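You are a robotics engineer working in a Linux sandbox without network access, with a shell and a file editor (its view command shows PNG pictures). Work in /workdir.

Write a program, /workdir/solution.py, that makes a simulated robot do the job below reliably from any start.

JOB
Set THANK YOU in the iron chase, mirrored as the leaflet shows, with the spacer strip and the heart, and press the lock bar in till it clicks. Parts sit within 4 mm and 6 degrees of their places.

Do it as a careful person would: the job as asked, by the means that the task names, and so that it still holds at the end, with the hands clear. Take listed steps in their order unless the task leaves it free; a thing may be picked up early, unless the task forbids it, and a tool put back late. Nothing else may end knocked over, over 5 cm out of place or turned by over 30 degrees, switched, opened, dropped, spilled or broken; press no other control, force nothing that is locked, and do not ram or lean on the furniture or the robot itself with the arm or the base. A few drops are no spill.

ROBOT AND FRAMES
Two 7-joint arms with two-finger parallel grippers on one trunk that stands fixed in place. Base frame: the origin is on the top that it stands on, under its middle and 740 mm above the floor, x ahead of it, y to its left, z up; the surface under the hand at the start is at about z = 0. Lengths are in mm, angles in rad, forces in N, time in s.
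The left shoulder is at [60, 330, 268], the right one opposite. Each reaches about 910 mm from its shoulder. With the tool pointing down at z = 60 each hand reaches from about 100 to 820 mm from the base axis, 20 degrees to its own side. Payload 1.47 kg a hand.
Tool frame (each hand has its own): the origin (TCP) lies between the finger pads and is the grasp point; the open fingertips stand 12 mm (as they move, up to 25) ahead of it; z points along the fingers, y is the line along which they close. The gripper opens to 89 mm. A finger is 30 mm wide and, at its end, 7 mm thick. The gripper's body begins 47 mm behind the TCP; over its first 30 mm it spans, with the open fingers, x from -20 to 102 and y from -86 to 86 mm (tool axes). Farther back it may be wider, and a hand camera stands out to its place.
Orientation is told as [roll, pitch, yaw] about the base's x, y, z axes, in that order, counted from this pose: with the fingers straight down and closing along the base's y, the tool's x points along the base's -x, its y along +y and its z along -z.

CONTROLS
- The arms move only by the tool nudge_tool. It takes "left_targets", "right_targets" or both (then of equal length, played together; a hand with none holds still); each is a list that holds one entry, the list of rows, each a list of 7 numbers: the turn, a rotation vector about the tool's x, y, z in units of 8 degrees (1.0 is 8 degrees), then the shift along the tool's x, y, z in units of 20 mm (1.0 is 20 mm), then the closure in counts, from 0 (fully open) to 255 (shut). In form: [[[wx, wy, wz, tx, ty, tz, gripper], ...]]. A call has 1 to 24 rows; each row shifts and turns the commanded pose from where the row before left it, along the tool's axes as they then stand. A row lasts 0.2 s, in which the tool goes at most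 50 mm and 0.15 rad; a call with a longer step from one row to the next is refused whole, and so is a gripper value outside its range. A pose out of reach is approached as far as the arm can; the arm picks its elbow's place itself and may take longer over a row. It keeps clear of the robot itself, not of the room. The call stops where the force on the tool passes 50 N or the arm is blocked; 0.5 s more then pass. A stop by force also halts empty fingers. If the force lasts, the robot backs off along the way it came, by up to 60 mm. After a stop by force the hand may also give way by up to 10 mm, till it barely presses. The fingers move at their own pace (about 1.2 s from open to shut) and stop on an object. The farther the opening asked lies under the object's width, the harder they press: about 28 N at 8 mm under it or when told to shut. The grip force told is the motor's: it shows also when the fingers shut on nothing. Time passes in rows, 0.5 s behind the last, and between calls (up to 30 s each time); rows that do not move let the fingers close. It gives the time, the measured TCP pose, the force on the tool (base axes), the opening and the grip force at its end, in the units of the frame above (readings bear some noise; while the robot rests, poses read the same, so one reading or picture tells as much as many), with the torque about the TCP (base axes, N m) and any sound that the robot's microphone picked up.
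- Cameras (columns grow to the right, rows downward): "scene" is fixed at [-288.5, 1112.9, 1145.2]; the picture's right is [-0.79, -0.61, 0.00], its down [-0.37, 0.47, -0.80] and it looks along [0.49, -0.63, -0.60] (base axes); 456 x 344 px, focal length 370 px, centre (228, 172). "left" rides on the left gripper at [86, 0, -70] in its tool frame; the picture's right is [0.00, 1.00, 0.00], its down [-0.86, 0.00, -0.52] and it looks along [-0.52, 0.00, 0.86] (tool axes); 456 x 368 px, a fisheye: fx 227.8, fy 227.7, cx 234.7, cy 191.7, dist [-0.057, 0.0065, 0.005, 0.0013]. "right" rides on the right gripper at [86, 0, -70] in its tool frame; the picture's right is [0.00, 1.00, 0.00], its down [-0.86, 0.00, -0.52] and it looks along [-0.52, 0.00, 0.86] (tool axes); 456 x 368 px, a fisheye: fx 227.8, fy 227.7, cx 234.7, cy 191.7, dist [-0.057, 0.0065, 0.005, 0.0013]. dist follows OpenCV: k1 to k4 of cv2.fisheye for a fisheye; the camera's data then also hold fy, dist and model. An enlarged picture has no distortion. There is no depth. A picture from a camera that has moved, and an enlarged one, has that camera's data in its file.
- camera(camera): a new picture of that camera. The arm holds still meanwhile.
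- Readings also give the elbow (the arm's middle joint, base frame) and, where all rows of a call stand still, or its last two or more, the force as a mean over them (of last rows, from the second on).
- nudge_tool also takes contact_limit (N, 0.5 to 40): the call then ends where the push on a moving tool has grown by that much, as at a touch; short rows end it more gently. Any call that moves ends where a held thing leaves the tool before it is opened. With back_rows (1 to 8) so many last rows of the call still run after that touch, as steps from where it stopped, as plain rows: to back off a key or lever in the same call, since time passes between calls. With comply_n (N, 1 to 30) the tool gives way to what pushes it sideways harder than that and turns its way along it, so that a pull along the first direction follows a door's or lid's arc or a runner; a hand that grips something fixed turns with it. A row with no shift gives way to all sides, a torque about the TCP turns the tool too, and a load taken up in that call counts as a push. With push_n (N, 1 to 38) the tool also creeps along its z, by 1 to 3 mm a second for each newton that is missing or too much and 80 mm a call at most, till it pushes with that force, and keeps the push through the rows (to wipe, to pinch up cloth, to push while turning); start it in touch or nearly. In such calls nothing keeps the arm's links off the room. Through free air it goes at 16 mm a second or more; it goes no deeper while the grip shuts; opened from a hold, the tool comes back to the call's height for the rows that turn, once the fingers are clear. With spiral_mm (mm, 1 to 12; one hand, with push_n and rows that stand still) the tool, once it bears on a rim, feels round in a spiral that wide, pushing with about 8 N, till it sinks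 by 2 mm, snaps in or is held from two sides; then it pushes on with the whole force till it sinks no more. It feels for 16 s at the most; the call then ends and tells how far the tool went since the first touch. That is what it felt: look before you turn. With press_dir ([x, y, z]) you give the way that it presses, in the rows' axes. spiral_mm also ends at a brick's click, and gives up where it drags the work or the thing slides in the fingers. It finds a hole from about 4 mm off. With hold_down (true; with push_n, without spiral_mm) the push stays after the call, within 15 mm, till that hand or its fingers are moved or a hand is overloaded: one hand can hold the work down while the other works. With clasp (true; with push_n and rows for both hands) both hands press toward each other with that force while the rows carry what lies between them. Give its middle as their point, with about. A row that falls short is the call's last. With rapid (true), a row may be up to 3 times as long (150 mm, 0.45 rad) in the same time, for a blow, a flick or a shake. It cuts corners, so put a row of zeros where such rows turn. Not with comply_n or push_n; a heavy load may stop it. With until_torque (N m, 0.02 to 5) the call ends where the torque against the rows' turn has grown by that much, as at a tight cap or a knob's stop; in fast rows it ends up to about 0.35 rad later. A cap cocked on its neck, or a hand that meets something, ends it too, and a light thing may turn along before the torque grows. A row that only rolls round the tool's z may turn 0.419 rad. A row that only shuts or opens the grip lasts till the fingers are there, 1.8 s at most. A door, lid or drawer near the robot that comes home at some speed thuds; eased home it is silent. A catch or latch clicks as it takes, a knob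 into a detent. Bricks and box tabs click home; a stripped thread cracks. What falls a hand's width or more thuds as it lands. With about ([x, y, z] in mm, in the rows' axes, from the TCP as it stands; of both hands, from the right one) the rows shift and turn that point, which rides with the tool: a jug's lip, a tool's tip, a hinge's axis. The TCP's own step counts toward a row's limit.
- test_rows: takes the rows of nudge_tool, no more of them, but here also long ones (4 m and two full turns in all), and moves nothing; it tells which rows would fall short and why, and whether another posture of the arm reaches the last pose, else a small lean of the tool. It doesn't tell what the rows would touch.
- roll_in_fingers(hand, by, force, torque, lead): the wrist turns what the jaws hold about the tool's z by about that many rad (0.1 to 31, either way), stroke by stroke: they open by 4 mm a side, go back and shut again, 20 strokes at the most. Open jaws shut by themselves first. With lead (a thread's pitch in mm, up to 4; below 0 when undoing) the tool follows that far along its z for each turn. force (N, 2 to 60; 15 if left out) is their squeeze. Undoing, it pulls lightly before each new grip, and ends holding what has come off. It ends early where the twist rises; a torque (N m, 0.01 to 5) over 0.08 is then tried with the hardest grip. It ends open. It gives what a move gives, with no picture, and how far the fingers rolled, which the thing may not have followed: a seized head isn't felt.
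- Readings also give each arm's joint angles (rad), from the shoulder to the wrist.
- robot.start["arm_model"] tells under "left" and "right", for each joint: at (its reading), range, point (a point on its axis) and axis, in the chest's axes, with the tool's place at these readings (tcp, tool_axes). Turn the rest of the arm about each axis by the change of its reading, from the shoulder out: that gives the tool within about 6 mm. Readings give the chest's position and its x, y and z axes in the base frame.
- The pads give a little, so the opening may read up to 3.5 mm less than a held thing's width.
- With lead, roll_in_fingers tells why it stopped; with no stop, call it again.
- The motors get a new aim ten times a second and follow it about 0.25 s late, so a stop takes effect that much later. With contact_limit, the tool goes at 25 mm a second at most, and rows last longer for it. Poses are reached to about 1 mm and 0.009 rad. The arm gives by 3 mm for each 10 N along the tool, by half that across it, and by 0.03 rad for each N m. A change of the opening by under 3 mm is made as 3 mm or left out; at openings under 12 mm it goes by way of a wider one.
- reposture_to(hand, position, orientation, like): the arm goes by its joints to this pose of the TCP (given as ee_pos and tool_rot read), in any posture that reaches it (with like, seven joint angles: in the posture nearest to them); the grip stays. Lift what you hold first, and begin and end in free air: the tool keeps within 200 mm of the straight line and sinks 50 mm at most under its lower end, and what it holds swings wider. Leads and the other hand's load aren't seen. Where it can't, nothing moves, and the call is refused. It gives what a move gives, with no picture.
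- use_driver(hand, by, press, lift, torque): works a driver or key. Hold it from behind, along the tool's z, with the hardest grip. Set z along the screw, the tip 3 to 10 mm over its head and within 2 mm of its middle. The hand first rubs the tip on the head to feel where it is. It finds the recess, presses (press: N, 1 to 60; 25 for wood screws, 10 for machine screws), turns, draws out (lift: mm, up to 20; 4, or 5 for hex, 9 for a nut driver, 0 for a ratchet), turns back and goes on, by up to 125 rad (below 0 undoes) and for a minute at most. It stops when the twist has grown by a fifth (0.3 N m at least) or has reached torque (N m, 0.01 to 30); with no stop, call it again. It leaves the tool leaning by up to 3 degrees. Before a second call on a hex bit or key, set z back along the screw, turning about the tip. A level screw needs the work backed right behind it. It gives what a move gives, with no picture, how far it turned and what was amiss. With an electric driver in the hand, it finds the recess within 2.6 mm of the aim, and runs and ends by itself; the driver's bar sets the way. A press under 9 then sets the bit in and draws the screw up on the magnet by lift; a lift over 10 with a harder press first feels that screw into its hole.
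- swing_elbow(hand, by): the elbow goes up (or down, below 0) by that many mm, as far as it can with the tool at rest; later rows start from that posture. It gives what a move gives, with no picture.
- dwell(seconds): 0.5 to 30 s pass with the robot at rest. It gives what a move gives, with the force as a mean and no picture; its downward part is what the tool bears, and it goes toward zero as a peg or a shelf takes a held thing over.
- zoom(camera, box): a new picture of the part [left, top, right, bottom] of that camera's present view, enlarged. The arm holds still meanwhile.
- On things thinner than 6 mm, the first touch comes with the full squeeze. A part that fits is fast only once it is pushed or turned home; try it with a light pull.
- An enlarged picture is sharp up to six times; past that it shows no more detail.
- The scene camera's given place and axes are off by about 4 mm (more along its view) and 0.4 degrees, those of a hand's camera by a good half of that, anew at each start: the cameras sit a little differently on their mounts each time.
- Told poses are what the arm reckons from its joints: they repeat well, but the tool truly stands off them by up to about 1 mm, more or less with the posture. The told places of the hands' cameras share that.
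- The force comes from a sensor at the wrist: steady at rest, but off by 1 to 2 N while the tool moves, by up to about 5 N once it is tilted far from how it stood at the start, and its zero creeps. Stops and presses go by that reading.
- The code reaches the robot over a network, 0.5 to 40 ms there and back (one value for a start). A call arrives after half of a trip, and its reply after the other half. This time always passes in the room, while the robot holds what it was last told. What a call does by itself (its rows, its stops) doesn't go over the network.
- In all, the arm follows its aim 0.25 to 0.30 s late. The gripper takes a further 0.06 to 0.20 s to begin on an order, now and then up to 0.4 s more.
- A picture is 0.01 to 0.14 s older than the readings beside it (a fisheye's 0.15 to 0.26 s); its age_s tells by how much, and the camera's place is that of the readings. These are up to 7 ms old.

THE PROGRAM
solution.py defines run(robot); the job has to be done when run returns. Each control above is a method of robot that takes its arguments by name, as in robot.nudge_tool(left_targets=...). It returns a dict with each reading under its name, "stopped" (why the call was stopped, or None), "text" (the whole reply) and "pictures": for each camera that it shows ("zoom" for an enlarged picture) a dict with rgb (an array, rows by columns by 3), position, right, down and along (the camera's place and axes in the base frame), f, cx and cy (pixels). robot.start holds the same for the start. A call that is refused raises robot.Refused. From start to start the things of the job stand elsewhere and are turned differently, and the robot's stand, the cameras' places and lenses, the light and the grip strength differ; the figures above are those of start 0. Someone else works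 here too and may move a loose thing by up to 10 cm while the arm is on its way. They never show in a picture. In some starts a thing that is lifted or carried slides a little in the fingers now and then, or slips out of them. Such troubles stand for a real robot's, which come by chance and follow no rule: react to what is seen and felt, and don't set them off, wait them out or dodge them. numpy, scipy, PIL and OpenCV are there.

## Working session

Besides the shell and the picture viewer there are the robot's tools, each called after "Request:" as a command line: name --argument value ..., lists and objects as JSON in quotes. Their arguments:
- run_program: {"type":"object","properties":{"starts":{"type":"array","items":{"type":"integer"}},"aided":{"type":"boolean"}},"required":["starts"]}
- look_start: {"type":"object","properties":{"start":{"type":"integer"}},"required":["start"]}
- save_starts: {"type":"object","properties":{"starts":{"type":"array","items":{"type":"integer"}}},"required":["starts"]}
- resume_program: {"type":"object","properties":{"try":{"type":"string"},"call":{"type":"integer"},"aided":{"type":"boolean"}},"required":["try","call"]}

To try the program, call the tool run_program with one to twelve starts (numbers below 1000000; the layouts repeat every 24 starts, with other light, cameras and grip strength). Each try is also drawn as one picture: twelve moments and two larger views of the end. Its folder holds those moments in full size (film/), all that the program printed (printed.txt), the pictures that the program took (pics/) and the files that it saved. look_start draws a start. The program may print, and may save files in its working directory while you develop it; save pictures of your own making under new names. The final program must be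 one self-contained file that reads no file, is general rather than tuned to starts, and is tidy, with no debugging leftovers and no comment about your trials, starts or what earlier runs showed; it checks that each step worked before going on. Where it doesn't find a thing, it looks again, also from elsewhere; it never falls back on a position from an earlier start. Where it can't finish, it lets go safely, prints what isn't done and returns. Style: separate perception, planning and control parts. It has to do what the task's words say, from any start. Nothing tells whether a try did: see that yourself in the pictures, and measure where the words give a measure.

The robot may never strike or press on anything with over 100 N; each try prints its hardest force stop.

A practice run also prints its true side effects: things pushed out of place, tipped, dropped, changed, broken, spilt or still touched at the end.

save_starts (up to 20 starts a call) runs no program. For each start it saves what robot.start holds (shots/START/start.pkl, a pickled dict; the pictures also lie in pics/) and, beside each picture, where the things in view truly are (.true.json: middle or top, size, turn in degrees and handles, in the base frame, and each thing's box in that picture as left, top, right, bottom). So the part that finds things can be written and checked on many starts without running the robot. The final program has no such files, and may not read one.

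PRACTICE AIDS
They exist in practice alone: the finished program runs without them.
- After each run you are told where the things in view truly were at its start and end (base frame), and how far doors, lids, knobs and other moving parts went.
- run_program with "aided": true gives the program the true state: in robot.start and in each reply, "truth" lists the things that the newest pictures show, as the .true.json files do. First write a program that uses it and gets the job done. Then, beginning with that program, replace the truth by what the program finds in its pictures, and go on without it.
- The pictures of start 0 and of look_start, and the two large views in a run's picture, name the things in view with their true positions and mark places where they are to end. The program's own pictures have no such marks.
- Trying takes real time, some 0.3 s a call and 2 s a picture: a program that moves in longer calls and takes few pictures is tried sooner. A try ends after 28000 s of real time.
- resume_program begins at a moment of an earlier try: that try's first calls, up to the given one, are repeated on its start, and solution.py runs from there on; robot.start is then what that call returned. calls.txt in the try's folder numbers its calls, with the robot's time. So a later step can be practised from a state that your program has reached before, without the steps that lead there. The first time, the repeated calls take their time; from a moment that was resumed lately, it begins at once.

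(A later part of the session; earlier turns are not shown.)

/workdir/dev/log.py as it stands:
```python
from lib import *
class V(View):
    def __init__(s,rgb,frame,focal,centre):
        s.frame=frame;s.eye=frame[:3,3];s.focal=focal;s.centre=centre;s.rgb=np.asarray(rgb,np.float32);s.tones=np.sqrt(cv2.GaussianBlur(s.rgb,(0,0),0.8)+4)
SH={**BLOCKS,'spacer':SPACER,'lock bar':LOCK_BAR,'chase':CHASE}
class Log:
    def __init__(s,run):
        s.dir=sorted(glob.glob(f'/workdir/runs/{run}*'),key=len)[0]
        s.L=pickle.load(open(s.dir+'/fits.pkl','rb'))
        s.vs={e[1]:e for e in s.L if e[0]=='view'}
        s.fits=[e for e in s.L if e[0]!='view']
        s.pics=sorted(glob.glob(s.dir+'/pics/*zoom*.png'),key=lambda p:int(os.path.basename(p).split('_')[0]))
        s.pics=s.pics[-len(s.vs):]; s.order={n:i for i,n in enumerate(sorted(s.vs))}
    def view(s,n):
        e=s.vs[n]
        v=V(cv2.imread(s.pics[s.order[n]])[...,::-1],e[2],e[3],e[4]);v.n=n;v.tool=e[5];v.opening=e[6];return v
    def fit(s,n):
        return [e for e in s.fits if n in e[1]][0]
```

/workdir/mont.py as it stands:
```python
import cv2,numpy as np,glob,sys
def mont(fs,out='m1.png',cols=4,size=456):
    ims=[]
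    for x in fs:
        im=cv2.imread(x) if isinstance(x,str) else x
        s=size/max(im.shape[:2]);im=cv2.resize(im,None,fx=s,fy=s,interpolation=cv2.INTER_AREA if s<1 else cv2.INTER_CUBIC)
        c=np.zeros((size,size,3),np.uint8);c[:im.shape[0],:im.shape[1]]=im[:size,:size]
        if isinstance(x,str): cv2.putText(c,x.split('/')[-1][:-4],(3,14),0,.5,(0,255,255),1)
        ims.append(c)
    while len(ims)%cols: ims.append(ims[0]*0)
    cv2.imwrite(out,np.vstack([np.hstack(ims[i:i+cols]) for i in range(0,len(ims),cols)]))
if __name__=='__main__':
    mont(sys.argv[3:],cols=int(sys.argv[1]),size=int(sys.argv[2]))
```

```bash
cd /workdir && cat src/d_planning.py
```

```text
class World:
    """Where things were seen last."""

    def __init__(self, columns):
        self.columns = columns      # where the arms stand
        self.mat = None
        self.leaflet = None
        self.chase = None
        self.loose = {}             # poses in the base frame
        self.seated = {}            # how far each sticks out of its slot, to the left and the foot
        self.lost = {}              # near which point to look for a thing
        self.glimpsed = set()       # what has not been seen from close by yet
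        self.blocked = []           # places on the mat at which something unseen was felt
        self.refuted = []           # (part, point) where a closer look or the fingers found nothing

    def knows(self, shape):
        if shape is CHASE:
            return self.chase is not None and CHASE not in self.lost
        return shape in self.loose or shape in self.seated

    def lose(self, shape, point):
        self.loose.pop(shape, None)
        self.lost[shape] = point

    def refute(self, shape, point):
        self.lose(shape, point)
        self.refuted.append((shape, point))

    def from_slot(self, shape):
        """A loose part's pose, counted from its slot."""
        slot = self.chase @ slot_of(shape)
        return inverse(slot) @ nearest_twin(shape, self.loose[shape], slot)

    def misfit(self, shape):
        """How far a loose part is from lying flat in its slot; up to 1 it counts as set.

        One that rests on the rim or on another part lies much higher or more aslant than that.
        """
        frame = self.from_slot(shape)
        return max(*abs(frame[:3, 3]) / (10, 3.5 if shape is SPACER else 10, 6.5),
                   distance(frame, np.eye(4))[1] / 0.22)

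    def over_bed(self, frame):
        return self.chase is not None and all(abs(inverse(self.chase) @ frame)[:2, 3] < BED)

    def askew(self, shape):
        """Whether a loose block lies flat in the bed, about the right way round, but not home."""
        frame = self.from_slot(shape)
        flat = shape.relief and frame[2, 2] > 0.97 and abs(frame[2, 3]) < 6.5
        return bool(flat and self.over_bed(self.loose[shape]) and abs(heading(frame)) < 0.5
                    and max(*abs(frame[:2, 3]) / 5, abs(heading(frame)) / 0.08) > 1)

    def spacer_gap(self):
        """How far the spacer stands from its slot, if it stands in the chase; else None."""
        frame = self.from_slot(SPACER)
        gap = -frame[1, 3]
        shift, angle = distance(frame, pose(-gap * Y))
        return gap if -2 < gap < 26 and shift < 5 and angle < 0.15 else None

    def count_as_set(self, shape):
        low = shape.corners(self.from_slot(shape)).min(0)
        self.seated[shape] = np.minimum(low + shape.half, 0)[:2]
        del self.loose[shape]
        self.glimpsed.discard(shape)

    def contents(self):
        return [part for shape in self.seated for part in placed(slot_of(shape), shape.boxes)]

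    def loose_boxes(self, *without):
        return [part for shape, frame in self.loose.items() if shape not in without
                for part in placed(frame, shape.boxes)]

    def things(self, *without):
        if self.chase is None:
            return self.loose_boxes(*without)
        return self.loose_boxes(*without) + placed(self.chase, chase_boxes() + self.contents())

    def supports(self, shape, frame):
        """The planes on which a part with about this middle and heading may rest."""
        if self.over_bed(frame):
            return [self.chase @ pose(BED_Z * Z)]
        level = pose(frame[:3, 3] * (1, 1, 0), rotation(heading(frame) * Z))
        middle, half = self.mat
        if shape.relief:
            inside = min(half[:2] - abs(inverse(middle) @ level)[:2, 3])
            return [pose(MAT_TOP * Z)] * int(inside > -8) + [level] * int(inside < 8)
        steps = np.arange(-70, 71, 5)
        points = apply(inverse(middle) @ level, np.outer(steps, X))
        on_mat = steps[(abs(points[:, :2]) < half[:2]).all(1)]
        if len(on_mat) < 2:
            return [level]
        slope = MAT_TOP / (70 + abs(on_mat).min())
        tipped = level @ pose(70 * slope * Z, rotation(-slope * np.sign(on_mat.mean()) * Y))
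        return [pose(MAT_TOP * Z)] * int(abs(on_mat).min() < 15) + [tipped] * (len(on_mat) < 18)

    def leaflet_boxes(self, spare=25.0):
        """The room behind the leaflet's front, which leans back, with some to spare at its ends."""
        if not self.leaflet:
            return []
        x, low, high = self.leaflet
        return placed(pose((x - 6, 0, 0), rotation(0.6 * Y)),
                      [box((0, low - spare, -20), (150, high + spare, 340))])

    def robot_boxes(self, point):
        """The robot's mast, and its round columns as they face the point."""
        mast = [box((-110, -46, 0), (46, 46, 105)), box((-150, -18, 0), (18, 18, 600))]
        return mast + [part for at in self.columns for part in placed(
            pose((*at, 0), rotation(np.arctan2(*(point[:2] - at)[::-1]) * Z)),
            [box((-64, -45, 0), (64, 45, 14)), box((-50, -42, 0), (50, 42, 330))])]

    def obstacles(self, near, without=None):
        return ([TABLE] + ([self.mat] if self.mat else [])
                + self.leaflet_boxes() + self.robot_boxes(near) + self.things(without))

    def bare_floor(self, shape, frame):
        """The steel floor of the lock bar's empty slot looks much like the bar's back."""
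        return (shape is LOCK_BAR and frame[2, 2] < 0.7 and self.knows(CHASE)
                and all(abs(inverse(self.chase @ slot_of(shape)) @ frame)[:3, 3] < (20, 6, 9)))

    def merit(self, shape, fit):
        return fit.score - 0.15 * sum(np.linalg.norm(point - fit.frame[:3, 3]) < 15
                                      for other, point in self.refuted if other is shape)

    def take_in(self, sightings):
        """Keeps the best sighting of each part that lies where a part can lie."""
        def overlap(shape, frame, boxes):
            return bool(boxes) and gaps([frame], shape.boxes, boxes)[0] < -7

        done, taken = set(self.seated), self.leaflet_boxes(spare=-15.0)
        if self.knows(CHASE):
            done.add(CHASE)
            taken += placed(self.chase, self.contents())
        for shape, fit in sorted(sightings, key=lambda sighting: -self.merit(*sighting)):
            frame, known = fit.frame, self.loose.get(shape)
            if (shape in done or self.merit(shape, fit) < 0.55 or not -12 < frame[2, 3] < 70
                    or self.bare_floor(shape, frame)
                    or (shape is not CHASE and overlap(shape, frame, taken))):
                continue
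            done.add(shape)
            self.lost.pop(shape, None)
            if shape is CHASE:
                self.chase = frame
                self.glimpsed.add(shape)
                continue
            if known is not None:
                shift, angle = distance(known, nearest_twin(shape, frame, known))
                if shift < 12 and (angle < 0.2 or shape is LOCK_BAR):
                    taken += placed(known, shape.boxes)
                    continue
                if fit.score < 0.8:
                    continue
            taken += placed(frame, shape.boxes)
            self.loose = {other: at for other, at in self.loose.items()
                          if not overlap(other, at, placed(frame, shape.boxes))} | {shape: frame}
            self.glimpsed.add(shape)


@dataclass
class Transfer:
    """One hand takes a part and brings it to a goal: a pose on the mat, or None for its slot."""
    arm: Arm
    frame: np.ndarray       # the part's pose
    grasp: np.ndarray       # the tool's pose in the part's frame
    opening: float          # of the fingers on their way down
    cost: float
    goal: np.ndarray = None


@dataclass
class Slide:
    """Shut fingertips take a loose part through some moves, from its top or else from behind."""
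    moves: list
    pokes: list             # (arm, tool pose) to begin with, the best first
    on_top: bool = True


STANDOFF = 55.0             # how far over a grasp the hand stands to look
HOVER = 36.0                # how far over its slot a part is held to look
SPACER_DIP = 0.07           # how much the spacer's right end leads on the way in
GRIP_DEPTH = {SPACER: 11.0, LOCK_BAR: 7.0}
PAD = np.array([(x, 0, -z) for x in np.arange(-13, 14, 2.0) for z in np.arange(1.5, 26, 2.0)])
MEETINGS = np.array(list(product((340, 380, 420), (-120, -60, 0, 60, 120), (85, 130, 200))))
PASSING_OFFSET = 32.0
PRESS_LIMIT = 45.0          # N


def grip_width(shape, grasp):
    return (shape.size + shape.relief * Z) @ abs(grasp[:3, 1])


def standoff(frame, grasp):
    return frame @ pose(STANDOFF * upper_axis(frame)) @ grasp


def top_of(shape, frame):
    """The middle of a part's upper side, with z pointing out of it."""
    up = upper_axis(frame)
    middle = shape.half * up + shape.relief * (up[2] > 0) * Z
    return frame @ pose(middle, lying(shape, up)[:3, :3].T)


def next_up(up):
    """The side that a toppled block is to have on top after a quarter turn."""
    return X if up[2] else Z


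def grasps(shape, up, across, depths, leans, offsets):
    """Grasps from the side `up` that close along `across`: a list of (grasp, cost).

    A depth is that of the fingers' lowest corner; an offset runs along the tool's x.
    """
    tip = fingertip((shape.size + shape.relief * Z) @ abs(across))
    middle = shape.relief / 2 * abs(across[2]) * Z
    found = []
    for sign, depth, lean, offset in product((1, -1), depths, leans, offsets):
        upright = np.c_[np.cross(up, sign * across), sign * across, -up]
        axes, slant = upright @ rotation(lean * Y), abs(np.sin(lean))
        end = middle + up * (shape.half @ abs(up) - depth + 6 * slant) + offset * upright[:, 0]
        touching = apply(pose(end, axes), PAD)
        touching = touching[(abs(touching) < shape.half - 0.5).all(1)]
        if len(touching) > 14:
            cost = 25 / len(touching) + 0.05 * abs(touching.mean(0) @ upright[:, 0]) + 3 * slant
            found.append((pose(end - tip * axes[:, 2], axes), cost))
    return found


class Planner:
    """Chooses hands, grasps, places and ways.  It moves nothing."""

    def __init__(self, world, arms):
        self.world, self.arms = world, arms
        self.failures = {arm: [] for arm in arms}       # tool poses that came to nothing

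    def reach_costs(self, arm, *stages):
        """What it costs to take the tool through its poses of the stages, one after the other."""
        costs, last = arm.costs(*stages), np.array(stages[-1])
        for tool in self.failures[arm]:
            costs += 8 * ((np.linalg.norm(last[:, :3, 3] - tool[:3, 3], axis=1) < 25)
                          & (abs(last[:, :3, :3] - tool[:3, :3]).max((1, 2)) < 0.15))
        return costs

    def entry(self, shape):
        """Where a part goes down, counted from its slot, so as to miss its neighbours."""
        before, above = neighbours(shape)
        x, y = {SPACER: (-3.5, -17.0), LOCK_BAR: (0.0, -3.5)}.get(shape, (-4.0, -3.0))
        for other in before[-1:]:
            x += self.world.seated.get(other, 0 * X)[0]
        for line in above[-1:]:
            y += min(self.world.seated.get(other, 0 * X)[1] for other in line)
        return np.array([x, max(y, -21.0), 0.0])

    def release_heights(self, shape, tools, reserve=0.0):
        """How high over its slot a part has to be let go, held so, for the fingers to be clear."""
        obstacles = chase_boxes() + self.world.contents()
        fingers = finger_boxes(shape.size[1] + 3)
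        spots = [self.entry(shape)]
        if shape is not SPACER:
            spots += [0 * X, reserve * (X - Y)]
        heights = np.full(len(tools), np.inf)
        for height in np.arange(14.0, -0.1, -0.5):
            room = [gaps(pose(spot + height * Z) @ slot_of(shape) @ np.array(tools), fingers,
                         obstacles) for spot in spots]
            heights[np.min(room, 0) > 0.9] = height
        return heights

    def seating_grasps(self, shape):
        """For each arm, the grasps with which it can put the part in its slot, cheapest first."""
        offsets = (-24, -12, 0, 12, 24) if shape in STRIPS else (-12, -8, -5, -2, 0, 2, 5, 8, 12)
        options = grasps(shape, Z, Y, [GRIP_DEPTH.get(shape, 8.0)], (0, 0.3, -0.3, 0.55, -0.55),
                         offsets)
        tools, costs = np.array([tool for tool, _ in options]), np.array([c for _, c in options])
        heights = self.release_heights(shape, tools, reserve=2.0)
        costs += 0.4 * (heights - heights.min()) if heights.min() < np.inf else np.inf
        slot = self.world.chase @ pose(self.entry(shape)) @ slot_of(shape)
        low = np.array([slot @ pose(min(h, 14) * Z) @ tool for h, tool in zip(heights, tools)])
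        obstacles = self.world.obstacles(slot[:3, 3], shape)
        costs[gaps(low, hand_boxes(shape.size[1] + 3), obstacles) < 0.3] = np.inf
        high = slot @ pose(HOVER * Z, rotation(SPACER_DIP * (shape is SPACER) * Y)) @ tools
        options = {}
        for arm in self.arms:
            total = costs + self.reach_costs(arm, high, low)
            options[arm] = [(tools[k], total[k]) for k in np.argsort(total) if total[k] < np.inf]
        return options

    def holding_costs(self, arm, shape, frames, tools):
        """What it costs to take (or leave) a part at each pose with each grasp, and how wide the
        fingers may stand there."""
        low = np.array(frames) @ np.array(tools)
        costs = self.reach_costs(arm, [standoff(*pair) for pair in zip(frames, tools)], low)
        openings = np.zeros(len(low))
        obstacles = self.world.obstacles(low[:, :3, 3].mean(0), shape)
        widths = np.round([grip_width(shape, tool) for tool in tools], 1)
        for width, spare in product(set(widths), (14.0, 7.0)):
            rows = np.flatnonzero((widths == width) & (costs < np.inf) & (openings == 0))
            if len(rows):
                boxes = hand_boxes(width + spare) + finger_boxes(width)
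                openings[rows[gaps(low[rows], boxes, obstacles) > 1.2]] = width + spare
        return np.where(openings > 0, costs + (openings < widths + 10), np.inf), openings

    def pickups(self, arm, shape, frame, options):
        """The transfers that begin with one of these grasps, as far as they are possible."""
        if not options:
            return []
        costs, openings = self.holding_costs(arm, shape, [frame] * len(options),
                                             [tool for tool, _ in options])
        return [Transfer(arm, frame, tool, opening, cost + more)
                for (tool, cost), more, opening in zip(options, costs, openings) if more < np.inf]

    def free_places(self, shape, up):
        """Poses on the mat with the side `up` on top, between the arms and clear of all else."""
        middle, half = self.world.mat
        spots = np.array(list(product(range(250, 480, 25), range(-300, 301, 25))))
< truncated lines 315-335 >
...f pairs:
                costs, _ = self.holding_costs(arm, shape, [goal for _, (goal, _) in pairs],
                                              [one.grasp for one, _ in pairs])
                transfers += [replace(one, goal=goal, cost=one.cost + cost + more)
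                              for (one, (goal, cost)), more in zip(pairs, costs) if more < np.inf]
        return transfers

    def resting_place(self, arm, shape, grasp):
        """Where a hand can best leave the part that it holds, or None."""
        up = upper_axis(turn(np.pi * X) @ inverse(grasp))
        goals = self.staging_goals(shape, up, self.onward_grasps(shape, up))
        goals += [(place, 50.0) for place in self.free_places(shape, up)]
        found = self.putdowns(shape, [Transfer(arm, None, grasp, 0.0, 0.0)], goals)
        return min(found, key=lambda one: one.cost).goal if found else None

    def onward_grasps(self, shape, up):
        """For each arm, the grasps that bring a part on from lying with that side up.

        With its face up it goes to its slot.  Else a strip is taken off its middle, for the other
        hand to take over, and a block by a leaning hand that can tip it upright.
        """
        if up[2] == 1:
            return self.seating_grasps(shape)
        if shape in STRIPS:
            deepest = min(2 * shape.half @ abs(up) - 2.5, 12.0)
            options = grasps(shape, up, np.cross(up, X), [deepest], [0], [PASSING_OFFSET])
        else:
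            options = grasps(shape, up, np.cross(up, next_up(up)), (26.0, 21.0, 16.0, 12.0, 8.0),
                             (0.6, -0.6, 0.97, -0.97), (-8, -4, 0, 4, 8, 14, -14, 20, -20))
            options = [(tool, cost) for tool, cost in sorted(options, key=lambda one: one[1])
                       if tool[:3, 2] @ next_up(up) < 0 and gaps(
                           [lying(shape, side) @ tool for side in (up, next_up(up))],
                           hand_boxes(grip_width(shape, tool) + 7), [TABLE]).min() > 2.5][:12]
        return {arm: [] if arm.tuck and shape in STRIPS else options for arm in self.arms}

    def staging_goals(self, shape, up, onward):
        """Free places from which the part can go on, each with what that will cost."""
        places = self.free_places(shape, up)
        costs = np.full(len(places), np.inf)
        for arm, options in onward.items():
            for tool, cost in options[:6] if places else []:
                costs = np.minimum(costs, cost + self.holding_costs(arm, shape, places,
                                                                    [tool] * len(places))[0])
        return [(place, 4 + cost) for place, cost in zip(places, costs) if cost < np.inf]

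    def transfers(self, shape, frame):
        """The ways to bring a part that lies there nearer to its slot, the best first."""
        up = upper_axis(frame)
        onward = self.onward_grasps(shape, up)
        twins = [frame] + [frame @ turn(np.pi * Z)] * int(shape.reversible and up[2] == 1)
        found = [one for arm in self.arms for twin in twins
                 for one in self.pickups(arm, shape, twin, onward[arm])]
        if shape.relief and up[2] < 1:
            found = self.putdowns(shape, found,
                                  [(place, -4.0) for place in self.free_places(shape, next_up(up))])
        if min((one.cost for one in found), default=np.inf) > 6:
            offsets = (-55, -40, -20, 0, 20, 40, 55) if shape in STRIPS else (-14, -7, 0, 7, 14)
            options = [option for across in np.eye(3)
                       if across @ up == 0 and 2 * shape.half @ across < 60
                       for option in grasps(shape, up, across, (12.0, 7.0, 4.5),
                                            (0, 0.35, -0.35, 0.7), offsets)]
            pickups = [one for arm in self.arms
                       for one in self.pickups(arm, shape, frame, options)]
            found += self.putdowns(shape, pickups, self.staging_goals(shape, up, onward))
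        return sorted(found, key=lambda one: one.cost)

    def meeting(self, shape, side, grasp):
        """Where a hand offers the strip that it holds, and the other hand's grasp on it.

        The hands lean 45 degrees apart, with their cameras toward opposite ends of the strip.
        They meet low over a free part of the mat, where a slip does least harm.
        """
        face = Z if abs(grasp[2, 1]) > 0.7 else grasp[:3, 1].round()
        taking = min((tool for tool, _ in grasps(shape, face, np.cross(face, X), [12.0], [0],
                                                 [PASSING_OFFSET])),
                     key=lambda tool: tool[:3, 0] @ grasp[:3, 0])
        giver, taker = sorted((arm for arm in self.arms if not arm.tuck),
                              key=lambda arm: arm.side != side)
        sign = np.sign(giver.base[1])
        along, down = sign * np.sign(face @ grasp[:3, 1]) * X, unit(np.array([0, -sign, -1.0]))
        tool = pose(PASSING_OFFSET * along - 8 * down, np.c_[along, np.cross(down, along), down])
        offers = np.array([pose(point, rotation(angle * Z)) @ tool
                           for point in MEETINGS for angle in (0, 0.3, -0.3, 0.6, -0.6)])
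        frames = offers @ inverse(grasp)
        takes, fallen = frames @ taking, frames.copy()
        fallen[:, 2, 3] = 20
        obstacles = self.world.obstacles(MEETINGS.mean(0), shape)
        room = np.minimum(gaps(offers, hand_boxes(55), obstacles),
                          gaps(takes, hand_boxes(55), obstacles))
        below = gaps(fallen, shape.boxes, self.world.things(shape) + self.world.leaflet_boxes())
        costs = (self.reach_costs(giver, offers, offers @ pose(-150 * Z))
                 + self.reach_costs(taker, takes @ pose(-150 * Z), takes)
                 + 0.03 * frames[:, 2, 3] + 0.03 * np.clip(70 - below, 0, 70) + 100 * (room < 20))
        return offers[np.argmin(costs)], taking

    def stops(self, shape, plan):
        """The tool's poses at the end of a transfer: where it arrives and where it goes then."""
        if plan.goal is not None:
            return [pose(45 * Z) @ plan.goal @ plan.grasp, plan.goal @ plan.grasp]
        if upper_axis(plan.frame)[2] < 1:
            return [self.meeting(shape, plan.arm.side, plan.grasp)[0]]
        entry = self.world.chase @ pose(self.entry(shape)) @ slot_of(shape)
        return [entry @ pose(height * Z) @ plan.grasp for height in (HOVER, 6.0)]

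    def pokes(self, spot, yaws, busy):
        """Tool poses that put the shut fingertips on a spot, turned by one of the yaws against
        its axes: a list of (arm, pose), the best first."""
        leans = (0.0, 0.3, -0.3, 0.55, -0.55)
        tools = np.array([spot @ turn(lean * Y) @ tool_pose(fingertip(0) * Z, yaw)
                          for yaw in yaws for lean in leans])
        costs = 5 * np.abs(leans * len(yaws))
        costs[gaps(tools, hand_boxes(0)[6:], self.world.obstacles(spot[:3, 3])) < 5] = np.inf
        return self.ranked(busy, costs, tools, pose(STANDOFF * Z) @ tools, tools)

    def roomy(self, shape, pokes, shifts):
        """The pokes whose fingers, so shifted, touch nothing but the part; tight ones come last."""
        obstacles = self.world.obstacles(self.world.loose[shape][:3, 3], shape)
        room = [gaps([pose(shift) @ tool for shift in shifts], finger_boxes(0), obstacles).min()
                for _, tool in pokes]
        return [pokes[k] for k in np.argsort(-np.minimum(room, 4).round(), kind="stable")
                if room[k] > 0.3]

    def pokes_on(self, shape, busy):
        """The pokes that put the fingertips on top of a loose part, leaning along or across it."""
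        top, yaws = top_of(shape, self.world.loose[shape]), np.arange(4) * np.pi / 2
        spots = [top @ pose(shift, rotation(angle * Z)) for angle in yaws[:2]
                 for shift in (0 * X, 4 * X, -4 * X, 4 * Y, -4 * Y)]
        return self.roomy(shape, [poke for spot in spots for poke in self.pokes(spot, yaws, busy)],
                          [0 * Z])

    def pokes_behind(self, shape, way, busy):
        """The pokes just behind a loose part from which the fingers can push it that way."""
        frame = self.world.loose[shape]
        middle = pose(frame[:3, 3], rotation(np.arctan2(way[1], way[0]) * Z))
        back, _, low = shape.corners(inverse(middle) @ frame).min(0)
        pokes = [(arm, tool) for aside in (0, 5, -5)
                 for yaw, half in ((0, FINGER_HALF_WIDTH), (np.pi / 2, FINGER_THICKNESS))
                 for arm, tool in self.pokes(middle @ pose((back - half - 4, aside, low)),
                                             (yaw, yaw + np.pi), busy)
                 if gaps([tool], finger_boxes(0), placed(frame, shape.boxes))[0] > 0.5]
        return self.roomy(shape, pokes, [5 * Z + share * way for share in (0, 0.5, 1)])

    def slides(self, shape, moves, give):
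        """Whether a loose part can make these moves, running at most `give` into anything."""
        frame = self.world.loose[shape]
        passing = np.array([np.eye(4), *moves]) @ frame
        room = np.array([gaps(passing, shape.boxes, [thing])
                         for thing in self.world.obstacles(frame[:3, 3], shape)])
        return all(room.min(1) > np.minimum(room[:, 0] - 0.5, 2) - give)

    def escapes(self, shape):
        """Slides to try on a part in a tight spot: (from its top or not, its shift after each leg).

        The mat holds a part better than the fingertips do, so there it is rather pushed.  From the
        leaflet's foot it may have to go far along the mat's edge, and then away from that.
        """
        frame, (mat, half) = self.world.loose[shape], self.world.mat
        on_mat = (abs(shape.corners(frame)[:, 2].min() - MAT_TOP) < 4
                  and not self.world.over_bed(frame))
        for on_top, length in product((not on_mat, on_mat), (15, 30, 50)):
            for angle in np.radians(np.arange(0, 360, 45 if on_top else 90)):
                yield on_top, [length * rotation((heading(top_of(shape, frame)) + angle) * Z)[:, 0]]
        edge = mat[:3, np.argmax(half)]
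        for length, sign in product(range(90, 451, 40), (1, -1)):
            way = sign * length * edge
            if abs((frame[:3, 3] + way - mat[:3, 3]) @ edge) < half.max() + 45:
                yield True, [way]
                yield True, [way, way + 25 * X]

    def way_out(self, shape, busy):
        """A slide after which a part can be taken, even if it lags a little, or None."""
        for on_top, shifts in self.escapes(shape):
            legs = [np.linspace(*ends, 21) for ends in zip([0 * X, *shifts], shifts)]
            last = legs[-1][-1] - legs[-1][0]
            lagging = pose(shifts[-1] - min(0.3, 30 / np.linalg.norm(last)) * last)
            if (self.slides(shape, [pose(shift) for shift in np.vstack(legs)], 0.0)
                    and self.transfers(shape, lagging @ self.world.loose[shape])):
                if pokes := (self.pokes_on(shape, busy) if on_top
                             else self.pokes_behind(shape, last, busy)):
                    return Slide([pose(shift) for shift in shifts], pokes, on_top)

    def way_in(self, shape, busy):
        """A slide that takes an askew block into its slot and aims a little beyond, or None."""
        slot, frame = self.world.chase @ slot_of(shape), self.world.from_slot(shape)
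        start = *frame[:2, 3], heading(frame)
        for via in ((0, 0, 0), (-6, -6, 0), (-20, -6, 0), (-6, -25, 0), (-25, -25, 0)):
            steps = [slot @ pose((x, y, 0), rotation(angle * Z))
                     for x, y, angle in (*np.linspace(start, via, 7), (0, 0, 0), (4, 3, 0))]
            moves = np.array(steps) @ inverse(steps[0])
            if self.slides(shape, moves[:-1], 4.0):
                return Slide(list(moves[-3:]), self.pokes_on(shape, busy))

    def ranked(self, busy, costs, tools, *stages):
        """The tool poses as (arm, pose), the cheapest first; the `busy` arm is preferred."""
        found = [(cost + 0.6 * (arm is not busy), arm, tool) for arm in self.arms
                 for cost, tool in zip(costs + self.reach_costs(arm, *stages), tools)]
        return [(arm, tool) for cost, arm, tool in sorted(found, key=lambda one: one[0])
                if cost < np.inf]

    def viewpoints(self, target, eyes, busy):
        """Tool poses that put a camera at one of the eyes with the target in plain sight:
        a list of (arm, pose), the best first."""
        tools = [pose(eye, tool[:3, :3]) @ pose(-CAMERA_IN_TOOL[:3, 3]) for eye in eyes
                 for tool in (tool_pose((0, 0, 0), yaw, pitch) for pitch in (0, 0.25)
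                              for yaw in np.arange(8) * np.pi / 4)]
        sight = unit(np.array([apply(inverse(tool), target) for tool in tools])
                     - CAMERA_IN_TOOL[:3, 3])
        costs = 4 * np.linalg.norm(sight - (-0.3, 0, 0.95), axis=1)
        costs[(costs > 2.4) | (gaps(tools, hand_boxes(FULLY_OPEN),
                                    self.world.obstacles(target)) < 15)] = np.inf
        return self.ranked(busy, costs, tools, tools)

    def routes(self, arm, start, roll, end, boxes, carried):
        """Series of waypoints round the arm's column, as low as is clear for the boxes on the tool.

        The tool may spin either way, as far as the last joint, now at `roll`, allows.  It does
        so all along the way, or else in its second or first half.
        """
        (r0, a0), (r1, a1) = arm.polar(start[:3, 3]), arm.polar(end[:3, 3])
        tilts = [rotation_vector(rotation(-tool_yaw(frame) * Z) @ frame[:3, :3] @ TOOL_DOWN)
                 for frame in (start, end)]
        obstacles = grown([TABLE], 36) + self.world.leaflet_boxes() + self.world.things(carried)
        farthest = max(start[0, 3], end[0, 3], 380)
        centring = a1 - a0 + arm.sense * roll
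        off = wrap(tool_yaw(end) - tool_yaw(start) - centring)
        spins = [centring + off] + [centring + off - 2 * np.pi * np.sign(off)] * int(abs(off) > 2.3)
        length = np.linalg.norm(end[:3, 3] - start[:3, 3])
        for stretch, spin in product(((0, 1), (0.5, 1), (0, 0.5)), spins):
            count = int(max(length / 30, abs(spin) / 0.12 / np.ptp(stretch))) + 2
            way = []
            for t in np.linspace(0, 1, count):
                share = np.interp(t, stretch, (0, 1))
                x, y = arm.base + (r0 + t * (r1 - r0)) * rotation((a0 + t * (a1 - a0)) * Z)[:2, 0]
                way.append(pose((min(x, farthest), y, start[2, 3] + t * (end[2, 3] - start[2, 3])),
                                rotation((tool_yaw(start) + share * spin) * Z)
                                @ rotation(tilts[0] + share * (tilts[1] - tilts[0])) @ TOOL_DOWN))
            for height in (0, 80, 95, 110, 130, 160, 200, 260, 330):
                lifted = [raised(frame, height) for frame in way]
                if gaps(lifted, boxes, obstacles).min() > 8:
                    break
            yield lifted + [end]
```

```bash
cd /workdir && cat runs/060_start240/printed.txt | head -40; wc -l runs/060_start240/log.txt runs/060_start240/calls.txt; cat dev/hook.py; cat dev/t55.py; cat dev/lib.py
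```

```text
Again: the spacer does not go in.
Again: the O does not go in.
Again: the O does not go in.
Again: the arm does not get there.
Again: the arm does not get there.
Again: the U does not go in.
Again: the U does not go in.
Again: the spacer does not lie right in its slot.
Again: there is no way to take the spacer.
Again: the U does not go in.
Again: the U does not go in.
Again: the U does not go in.
THANK YOU is set and locked.
 1039 runs/060_start240/calls.txt
 1039 total


# ---- DEV HOOK
import time as _time, pickle as _pickle
np.set_printoptions(precision=2, suppress=True, linewidth=200)
_S = dict(n=0, truth={}, t0=_time.time(), fits=[], calls=0)
def _short(n):
    n=n.replace('letter ','').replace(' block','').replace('iron ','').replace(' strip','')
    return n.upper() if len(n)==1 else n
def _show(F):
    return f"({F[0,3]:.1f},{F[1,3]:.1f},{F[2,3]:.1f} y{np.degrees(heading(F)):.1f} T{np.degrees(np.arccos(np.clip(F[2,2],-1,1))):.1f})"
def _rel(F):
    return f"[{F[0,3]:.2f} {F[1,3]:.2f} {F[2,3]:.2f} r{np.degrees(rotation_vector(F[:3,:3])).round(1)}]"
def _true(shape):
    t=_S['truth'].get(shape.name)
    return '' if not t else f"true({t['centre'][0]:.0f},{t['centre'][1]:.0f},{t['centre'][2]-shape.relief/2:.1f} y{t['yaw']:.0f} T{t['tilt']})"
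import builtins as _bi
_LOG=open('log.txt','w')
def _log(*a): _bi.print(f"#{_S['n']} {_S.get('t',0):.0f}s", *a,file=_LOG,flush=True)
def print(*a):
    _log(*a)
    if not str(a[0]).startswith('Again'): _bi.print(*a)
class _Robot:
    def __init__(s, r): s.r=r; s.start=r.start; s.Refused=r.Refused
    def __getattr__(s, name):
        def call(**k):
            try: o=getattr(s.r,name)(**k)
            except s.Refused as e:
                _S['n']+=1; _log('REFUSED',name,str(e)[:200]); raise
            _S['n']+=1; _S['calls']+=1; _S['t']=o.get('time_s',_S.get('t',0))
            for t in o.get('truth',[]) or []: _S['truth'][_short(t['name'])]=t
            extra=[l for l in o['text'].split('\n') if not l.split(':')[0].startswith(('time_s','left_','right_','chest','head')) and l.strip()]
            if name=='test_rows':
                if 'short' in o['text']: _log('  TEST',o['text'][:200])
            elif name!='zoom' and (o.get('stopped') or any(w in o['text'] for w in ('reach','heard'))): (lambda e:(e or not k.get('contact_limit')) and _log('  !',name[:6],e,o.get(('left' if 'left_targets' in k else 'right')+'_wrist_force')))(' '.join(e for e in extra if 'joints allow' not in e and 'changed by as much' not in e)[:260])
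            return o
        return call
_zoom=Camera.zoom
def _z(s,p):
    v=_zoom(s,p); v.n=_S['n']; _S['fits'].append(('view',v.n,v.frame,v.focal,v.centre,s.hand.pose,s.hand.opening)); return v
Camera.zoom=_z
_fit=fit_shape
def fit_shape(views,shape,guess,*a,**k):
    f=_fit(views,shape,guess,*a,**k); _S['last']=(f,views,k.get('boxes',())); return f
_best=best_fit
def best_fit(views,shape,guesses,reach,**k):
    f=_best(views,shape,guesses,reach,**k); _S['last']=(f,views,k.get('boxes',())); return f
_refit=refit_chase
def refit_chase(views,guess,contents,boxes):
    f=_refit(views,guess,contents,boxes); _S['last']=(f,views,boxes); return f
_strip=fit_strip
def fit_strip(views,shape,guess,su,props,boxes):
    f=_strip(views,shape,guess,su,props,boxes); _S['last']=(f,views,boxes); return f
_tumbled=fit_tumbled
def fit_tumbled(views,shape,guess,boxes):
    f=_tumbled(views,shape,guess,boxes); _S['last']=(f,views,boxes); _keep('tumbled',shape,guess); _log('tumbled',shape.name,f'{f.score:.2f} {f.count}',_show(f.frame),_true(shape)); return f
def _wrap(cls,name,before=None,after=None):
    f=getattr(cls,name)
    def g(s,*a,**k):
        if before: before(s,*a,**k)
        r=f(s,*a,**k)
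        if after: after(r,s,*a,**k)
        return r
    setattr(cls,name,g)
def _keep(kind,shape,guess):
    f,views,boxes=_S['last']; _S['fits'].append((kind,[v.n for v in views],shape.name,f.frame,f.score,guess,boxes)); return f
_wrap(Camera,'calibrate',after=lambda r,s:_log('mount',s.hand.side,None if s.mount_error is None else _rel(s.mount_error)))
_wrap(Camera,'measure',after=lambda r,s,sh,g,su,b:(lambda f:_log('measure',sh.name,r is not None,f'{f.score:.2f}',_show(f.frame),_true(sh),'vs guess',_rel(inverse(g)@f.frame)))(_keep('measure',sh,g)))
_wrap(Planner,'transfers',after=lambda r,s,sh,fr:r and _log(' plan',sh.name,r[0].arm.side,r[0].arm.tuck,f'{r[0].cost:.1f}',r[0].goal is not None and _show(r[0].goal)))
_wrap(Camera,'measure_offered',after=lambda r,s,sh,g,b:(lambda f:_log('offered',sh.name,f'{f.score:.2f}',_rel(inverse(g)@f.frame)))(_keep('offered',sh,g)))
_wrap(Camera,'measure_held',after=lambda r,s,sh,g:(lambda f:_log('held',sh.name,f'{f.score:.2f}',r is not None and _rel(g@inverse(r)),f'w{s.hand.opening}'))(_keep('held',sh,s.hand.pose@inverse(g))))
_wrap(Camera,'measure_chase',after=lambda r,s,g,c,b,ro:(lambda f:_log('chase','above' if ro else 'hover',f'{f.score:.2f}',r is not None and _show(r),_true(CHASE),_rel(inverse(g)@(f.frame if r is None else r))))(_keep('chase',CHASE,g)))
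_wrap(World,'take_in',after=lambda r,s,x:_log('world',s.leaflet and np.round(s.leaflet),'chase',s.chase is not None and _show(s.chase),'missing',[b.name for b in [*BLOCKS.values(),*STRIPS] if b not in s.loose and b not in s.seated],'off',[(k.name,_show(F),_true(k)) for k,F in s.loose.items() if k.name in _S['truth'] and np.linalg.norm(F[:2,3]-_S['truth'][k.name]['centre'][:2])>8]))
_wrap(Job,'pick',before=lambda s,h,sh,p:_log('PICK',sh.name,h.side,f'open {p.opening} tuck {tuck_of(h.joints)}','grasp',p.grasp[:3,3].round(1),p.grasp[:3,0].round(2),'goal',p.goal is not None and _show(p.goal)))
_wrap(Hand,'reposture',after=lambda r,s,j:_log('reposture',s.side,r,tuck_of(j),s.pose[:3,3].round(),j.round(1),s.joints.round(1),f'd{abs(j-s.joints).max():.2f}',s.arm.clearance(j[None]).round()))
_re=Hand.raise_elbow
def _r2(s):
    j,n,p=s.joints,_S['n'],s.pose;_re(s)
    if _S['n']>n:_log('elbow',s.side,j.round(1),s.joints.round(1),np.round(distance(p,s.pose),3),s.reply['stopped'])
Hand.raise_elbow=_r2
_wrap(Hand,'release',before=lambda s,sp:_log('release',s.part.name,_rel(inverse(slot_of(s.part))@inverse(_S['job'].world.chase)@s.pose@inverse(s.grasp)) if s.part in STEPS else '','F',s.force))
def _off(j,h): return (j.offset(h).round(1),h.force.round(0)) if h.part else None
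_wrap(Job,'sink',after=lambda r,s,h,sp,he,d=0:_log(' sink',r,f'to {he:.1f}',bool(h.reply['stopped']),_off(s,h)))
_feel=Hand.feel
def _f(s,w,*a,**k):
    r=_feel(s,w,*a,**k)
    if s.part in STEPS and _S.get('slide'): _log(' slide touch',not r,_off(_S['job'],s))
    return r
Hand.feel=_f
_wrap(Job,'slide',before=lambda s,*a:_S.update(slide=1),after=lambda r,s,*a:_S.update(slide=0))
_wrap(Planner,'way_out',after=lambda r,s,sh,b:_log('DRAG',sh.name,r and (r.moves[0][:3,3],r.on_top,len(r.pokes))))
_wrap(Planner,'way_in',after=lambda r,s,sh,b:_log('DRAW',sh.name,_rel(s.world.from_slot(sh)),r and len(r.pokes)))
_wrap(Job,'push_spacer',before=lambda s,g:_log('PUSH',f'{g:.1f}'))
_follow=Hand.follow
def _fo(s,w,*a,**k):
    r=_follow(s,w,*a,**k)
    if not r and not k: _log('  short',s.side,np.round(distance(s.pose,w[-1]),2),s.pose[:3,3].round(),s.joints.round(1),s.force)
    return r
Hand.follow=_fo
_wrap(Hand,'press',after=lambda r,s,*a:_log('press',r,s.force))
_wrap(World,'count_as_set',before=lambda w,sh:_log('SEATED',sh.name,f'misfit {w.misfit(sh):.2f}',_rel(w.from_slot(sh))))
_NAMES={**BLOCKS,'spacer':SPACER,'lock bar':LOCK_BAR,'chase':CHASE}
def _save(job,shape):
    w=job.world; nm=lambda d:{k.name:v for k,v in d.items()}
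    st=dict(call=_S['calls'],n=_S['n'],mat=w.mat,leaflet=w.leaflet,chase=w.chase,loose=nm(w.loose),seated=nm(w.seated),lost=nm(w.lost),glimpsed=[k.name for k in w.glimpsed],active=job.active.side,
        hands={k:(h.aim,h.closure,job.cameras[k].mount_error) for k,h in job.hands.items()},truth=_S['truth'],
        start={**{k:v for k,v in _S['start'].items() if k in('arm_model','chest position')},'pictures':{k:{**{a:b for a,b in v.items() if a!='rgb'},'shape':v['rgb'].shape} for k,v in _S['start']['pictures'].items()}})
    if all(h.part is None for h in job.hands.values()):
        _S.setdefault('states',[]).append(st); _log('STATE',shape.name,job.active.side,job.active.joints.round(1))
_wrap(Job,'find',before=lambda j,sh:sh is CHASE and _save(j,(j.to_do() or STEPS[-1:])[0]))
_run=run
RESUME=None
def run(robot):
    r=_Robot(robot)
    if RESUME:
        st=RESUME['start']
        r.start={**robot.start,**st,'pictures':{k:{**v,'rgb':np.zeros(v['shape'],np.uint8)} for k,v in st['pictures'].items()}}
        _S.update(n=RESUME['n'],calls=RESUME['call'],truth=RESUME['truth'])
    _S['start']=r.start
    init=Job.__init__
    def i2(s,r):
        init(s,r); _S['job']=s
        if RESUME:
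            w=s.world; un=lambda d:{_NAMES[k]:v for k,v in d.items()}
            w.mat,w.leaflet,w.chase=RESUME['mat'],RESUME['leaflet'],RESUME['chase']
            w.loose,w.seated,w.lost=un(RESUME['loose']),un(RESUME['seated']),un(RESUME['lost'])
            w.glimpsed={_NAMES[k] for k in RESUME['glimpsed']}; s.active=s.hands[RESUME['active']]
            for k,h in s.hands.items(): h.aim,h.closure,s.cameras[k].mount_error=RESUME['hands'][k]
            sv=s.survey
            s.survey=lambda thorough: _S.get('states') and sv(thorough)
    Job.__init__=i2
    try: _run(r)
    finally:
        _pickle.dump(_S['fits'],open('fits.pkl','wb')); _pickle.dump(_S.get('states'),open('states.pkl','wb')); _log('real',round(_time.time()-_S['t0']),'cpu',round(_time.process_time()))
import sys; sys.path.insert(0,'/workdir/dev')
from log import *
import re, st as ST
from multiprocessing import Pool
cv2.setNumThreads(1)
OLD={}; exec(open('/workdir/dev/final_050.py').read(),OLD)
def job(run):
    L=Log(run); out=[]; w=ST.state(run,0)[0]
    lines=iter([l for l in open(L.dir+'/log.txt') if re.search(r's measure ',l)])
    for e in L.fits:
        if e[0]=='chase' and e[4]>.6: w.chase=e[3]
        if e[0]!='measure': continue
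        l=next(lines); sh=SH[e[2]]
        if sh not in STRIPS: continue
        bx=list(e[6]); props=bx[:-7]
        if not props or gaps([e[5]],sh.boxes,props)[0]>=15: continue
        vs=[L.view(n) for n in e[1]]
        f=fit_strip(vs,sh,e[5],w.supports,props,bx)
        d=distance(nearest_twin(sh,f.frame,e[3]),e[3])
        out.append((d[0]>1.5 or d[1]>.1,run,e[1][0],sh.name,'old %.2f'%e[4],show(e[3]),'new %.2f'%f.score,show(f.frame),re.search(r'true\(.*?\)',l).group(0) if 'true(' in l else ''))
    return out
if __name__=='__main__':
    runs=[os.path.basename(d) for p in('031','035','048','051') for d in sorted(glob.glob(f'/workdir/runs/{p}_*')) if os.path.exists(d+'/fits.pkl')]
    R=sum(Pool(2).map(job,runs),[]); print(len(R),sum(r[0] for r in R))
    for r in [r for r in R if r[0]][:16]: print(*r[1:])
import glob,pickle,sys,time,os,json
sys.path.insert(0,'/workdir')
from mont import mont
for f in sorted(glob.glob('/workdir/src/*.py')): exec(compile(open(f).read(),f,'exec'))
np.set_printoptions(precision=2,suppress=True,linewidth=170)
def short(n):
    n=n.replace('letter ','').replace(' block','').replace('iron ','').replace(' strip','')
    return n.upper() if len(n)==1 else n
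def draw(view,edges,frame,k=2,im=None,col=None):
    if im is None: im=cv2.resize(view.rgb.astype(np.uint8)[...,::-1].copy(),None,fx=k,fy=k,interpolation=cv2.INTER_CUBIC)
    if len(edges.points):
      for u,p in zip(view.project(apply(frame,edges.points)),edges.changes.any(1)): cv2.circle(im,tuple(np.round((u+.5)*k-.5).astype(int).tolist()),max(1,k//2),col or((0,255,255) if p else (255,0,255)),-1)
    return im
def drawfit(view,shape,frame,k=2,im=None,boxes=(),col=None):
    e=visible_edges(shape,apply(inverse(frame),view.eye));e=e[~hidden(apply(frame,e.points),view.eye,boxes)]
    return draw(view,e,frame,k,im,col)
def truepose(t,shape):
    c=np.array(t['centre'])-[0,0,shape.relief/2]
    return pose(c,rotation(np.radians(t['yaw'])*Z))
def show(F):
    return f"({F[0,3]:.1f},{F[1,3]:.1f},{F[2,3]:.1f} y{np.degrees(heading(F)):.1f} T{np.degrees(np.arccos(np.clip(F[2,2],-1,1))):.1f})"
def survey_logs():
    out={}
    for f in sorted(glob.glob('/workdir/runs/0[01][09]_start*/log.pkl')):
        s=int(f.split('start')[1].split('/')[0]);L,T=pickle.load(open(f,'rb'))
        me={st['side']:camera_mount_error(View(st['fingers']),st['tool'],st['opening']) for st in L if 'fingers' in st}
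        out[s]=([[View(t,me[st['side']]) for t in st['tiles']] for st in L],{short(k):v for k,v in T.items()})
    return out
def bgr(a): return np.clip(a,0,255).astype(np.uint8)[...,::-1].copy()wc: runs/060_start240/log.txt: No such file or directory
```

```bash
cd /workdir && cmp solution.py dev/final_059.py && rm -rf dev/src_bak_059 && cp -r src dev/src_bak_059 && cat dev/ed.py && grep -n "def measure(" -B1 -A32 src/b2_search.py && grep -n "class Fit" -A14 src/b1_fitting.py && grep -n "^def fit_shape" -A70 src/b1_fitting.py
```

```text
def sub(p,a,b,new):
    p='/workdir/'+p;s=open(p).read(); assert s.count(a)==1,(p,a,s.count(a)); i=s.index(a); j=s.index(b,i+1) if b else len(s)
    open(p,'w').write(s[:i]+new+s[j:])
def rep(p,a,b):
    p='/workdir/'+p;s=open(p).read(); assert s.count(a)==1,(p,a,s.count(a)); open(p,'w').write(s.replace(a,b))
A,B1,B2,C,D,E,F=['src/'+n+'.py' for n in('a_geometry','b1_fitting','b2_search','c_kinematics','d_planning','e_control','f_job')];H='dev/hook.py'
567-
568:    def measure(self, shape, guess, supports, others):
569-        """The pose of a part that lies near the guess, among the boxes `others`, or None."""
570-        views, boxes = self.close_views(shape, guess, 18), others + self.own_boxes()
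571-        if shape in STRIPS:
572-            fit = fit_strip(views, shape, guess, supports, others, boxes)
573-            flipped = fit.frame @ turn(np.pi * X)
574-            if not any(face_shows(shape, apply(inverse(frame), views[0].eye))
575-                       for frame in (fit.frame, flipped)) and flipped[:3, 2] @ guess[:3, 2] > 0:
576-                fit.frame = flipped
577-        elif upper_axis(guess)[2] < 1:
578-            fit = fit_tumbled(views, shape, guess, boxes)
579-        else:
580-            fits = [fit_block(views, shape, guess, supports, boxes)]
581-            if fits[0].score < 0.85:
582-                spot = guess[:3, 3] * (1, 1, 0) + 29 * Z
583-                match = identify_block(views, spot, supports, boxes, shape)
584-                fits += [match[1]] if match else []
585-            fit = fit_shape(views, shape, max(fits, key=lambda fit: fit.score).frame, 1.2,
586-                            boxes=boxes, slack=(10, 10, 10, 0.01, 0.01, 0.5))
587-            if fit.score < 0.75:
588-                tumbled = fit_tumbled(views, shape, guess, boxes)
589-                fit = tumbled if tumbled.score > max(fit.score + 0.1, 0.78) else fit
590-        if fit.score > 0.62 and looks_like(shape, views, fit.frame):
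591-            frame = nearest_twin(shape, fit.frame, guess)
592-            upside_down = not shape.face and upper_axis(frame).sum() < 0
593-            return frame @ turn(np.pi * X * upside_down)
594-
595-    def measure_held(self, shape, grasp):
596-        """The tool's pose in the frame of the part that it holds, or None if that is unclear."""
597-        guess, boxes = self.hand.pose @ inverse(grasp), self.own_boxes()
598-        views = self.close_views(shape, guess, 7)
599-        across = abs(grasp[:3, 1])
600-        slack = np.r_[3 - 1.5 * across, 0.01 + 0.15 * across]
209:class Fit:
210-    frame: np.ndarray
211-    score: float        # the share of the model's edges that the pictures confirm
212-    count: int = 0      # how many edge points were in view
213-
214-    @property
215-    def evidence(self):
216-        return self.count * (self.score - 0.5)
217-
218-
219-def edges_in_view(views, model, frame, boxes):
220-    seen = []
221-    for view in views:
222-        edges = model(apply(inverse(frame), view.eye))
223-        points = apply(frame, edges.points)
270:def fit_shape(views, shape, guess, reach=2.5, contents=(), **options):
271-    """Fits a shape; its `contents`, boxes in its own frame, move with it and hide some of it."""
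272-    def model(eye):
273-        edges = visible_edges(shape, eye)
274-        return edges[~hidden(edges.points, eye, contents)]
275-
276-    marks = np.r_[shape.corners(guess), [guess[:3, 3]]]
277-    views = [view for view in views if view.shows(view.project(marks)).any()]
278-    return fit_edges(views, model, guess, [*np.geomspace(reach, 0.6, 7), 0.6, 0.6], **options)
279-
280-
281-def camera_mount_error(view, tool, opening):
282-    """How the camera sits on its mount, from the outline of the open fingers; None if unclear."""
283-    y, tip = opening / 2, fingertip(opening)
284-    lines = np.array([((-14.3, y, tip - 24), (-14.3, y, tip - 4)),
285-                      ((-11.3, y, tip - 0.7), (11.3, y, tip - 0.7)),
286-                      ((13.5, y + 3, tip), (13.5, y + 6, tip)),
287-                      ((15, y + 7, tip - 4), (15, y + 7, tip - 15))])
288-    edges = line_edges([*lines[:, ::-1], *lines * (1, -1, 1)], 1.0, change=BRIGHTER)
289-    fit = fit_edges([view], lambda eye: edges, tool, [7, 6, 5, 4, 3, 2, 1.5, 1, 0.7, 0.6, 0.5],
290-                    slack=(8, 8, 8, 0.006, 0.006, 0.006))
291-    if fit.score > 0.65:
292-        return inverse(view.frame) @ tool @ inverse(fit.frame) @ view.frame
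293-
```

```bash
cd /workdir && time python3 dev/t57.py 2>&1 | tail -30; cat dev/log.py; cat dev/st.py; cat dev/resume.py; cat dev/x_stop.py
```

```text
210 4 0.86 0.56 [-3.9 -0.9 -0.1] [0.  0.5 1.1] 0.39
254 7 0.92 0.72 [-1.3 -8.7 -4.5] [-90.   -0.2   0.2] 7.14
263 5 0.91 0.56 [ 0.7 -7.1 -0. ] [-0.  0. -2.] 2.02
284 4 0.94 0.80 [-1.2  0.1  0. ] [ 0.  -0.  -0.1] 0.12
369 10 0.89 0.97 [-2.1 -0.4 18.1] [ 0.2 12.7  0.3] 2.78
425 10 0.84 0.98 [-1.2 -0.3 17.2] [-0.2 13.5  0.4] 2.65
542 11 0.91 0.99 [-1.  -0.4 16.2] [-0.4 12.9  0.5] 2.50
604 9 0.90 0.97 [-4.2 -0.3 15.6] [0.7 6.4 0. ] 2.40
616 4 0.85 0.72 [-0.6  0.1  0. ] [-0.   0.   0.2] 0.06
654 4 0.83 0.76 [-4.4  0.  -0. ] [-0.  -0.   0.5] 0.44
660 4 0.84 0.79 [-0.6  0.2  0. ] [-0.   0.   0.2] 0.06
712 11 0.85 0.98 [-1.6 -0.4 18.2] [-0.5 12.8  0.4] 2.80
775 11 0.84 0.80 [-0.8  0.  -0. ] [ 0. -0.  0.] 0.08
837 11 0.84 0.98 [-1.3 -0.3 18.7] [-0.4 12.9  0.3] 2.88
915 13 0.87 0.90 [ 0.2  0.2 -0. ] [-0. -0.  0.] 0.06
1002 4 0.73 0.87 [ 0.1  0.3 -0. ] [-0. -0.  0.] 0.09
from lib import *
class V(View):
    def __init__(s,rgb,frame,focal,centre):
        s.frame=frame;s.eye=frame[:3,3];s.focal=focal;s.centre=centre;s.rgb=np.asarray(rgb,np.float32);s.tones=np.sqrt(cv2.GaussianBlur(s.rgb,(0,0),0.8)+4)
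SH={**BLOCKS,'spacer':SPACER,'lock bar':LOCK_BAR,'chase':CHASE}
class Log:
    def __init__(s,run):
        s.dir=sorted(glob.glob(f'/workdir/runs/{run}*'),key=len)[0]
        s.L=pickle.load(open(s.dir+'/fits.pkl','rb'))
        s.vs={e[1]:e for e in s.L if e[0]=='view'}
        s.fits=[e for e in s.L if e[0]!='view']
        s.pics=sorted(glob.glob(s.dir+'/pics/*zoom*.png'),key=lambda p:int(os.path.basename(p).split('_')[0]))
        s.pics=s.pics[-len(s.vs):]; s.order={n:i for i,n in enumerate(sorted(s.vs))}
    def view(s,n):
        e=s.vs[n]
        v=V(cv2.imread(s.pics[s.order[n]])[...,::-1],e[2],e[3],e[4]);v.n=n;v.tool=e[5];v.opening=e[6];return v
    def fit(s,n):
        return [e for e in s.fits if n in e[1]][0]
from lib import *
SH={**BLOCKS,'spacer':SPACER,'lock bar':LOCK_BAR,'chase':CHASE}
def state(run,n):
    S=pickle.load(open(glob.glob(f'/workdir/runs/{run}')[0]+'/states.pkl','rb'));st=[s for s in S if s['n']>=n][0]
    arms=[Arm(st['start'],k,t) for k in('left','right') for t in(0,1,-1)];w=World([a.base for a in arms[::3]]);un=lambda d:{SH[k]:v for k,v in d.items()}
    w.mat,w.leaflet,w.chase=st['mat'],st['leaflet'],st['chase'];w.loose,w.seated,w.lost=un(st['loose']),un(st['seated']),un(st['lost'])
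    return w,Planner(w,arms),st
import sys,glob,pickle,base64
d=glob.glob(f'/workdir/runs/{sys.argv[1]}*')[0]
st=[s for s in pickle.load(open(d+'/states.pkl','rb')) if s['n']==int(sys.argv[2])][0]
open('/workdir/dev/x_resume.py','w').write(f"\nimport base64 as _b\nRESUME=_pickle.loads(_b.b64decode({base64.b64encode(pickle.dumps(st))!r}))\n"+(open(sys.argv[3]).read() if len(sys.argv)>3 else ''))
print(d,'call',st['call'])

_adv=Job.advance
def _a(job,shape):
    first=_S.setdefault('first',shape)
    if STEPS.index(shape)>STEPS.index(first): raise DeadEnd('dev stop')
    _adv(job,shape)
Job.advance=_a
MOST_TRIES=14
real	0m16.928s
user	0m16.994s
sys	0m0.080s
```

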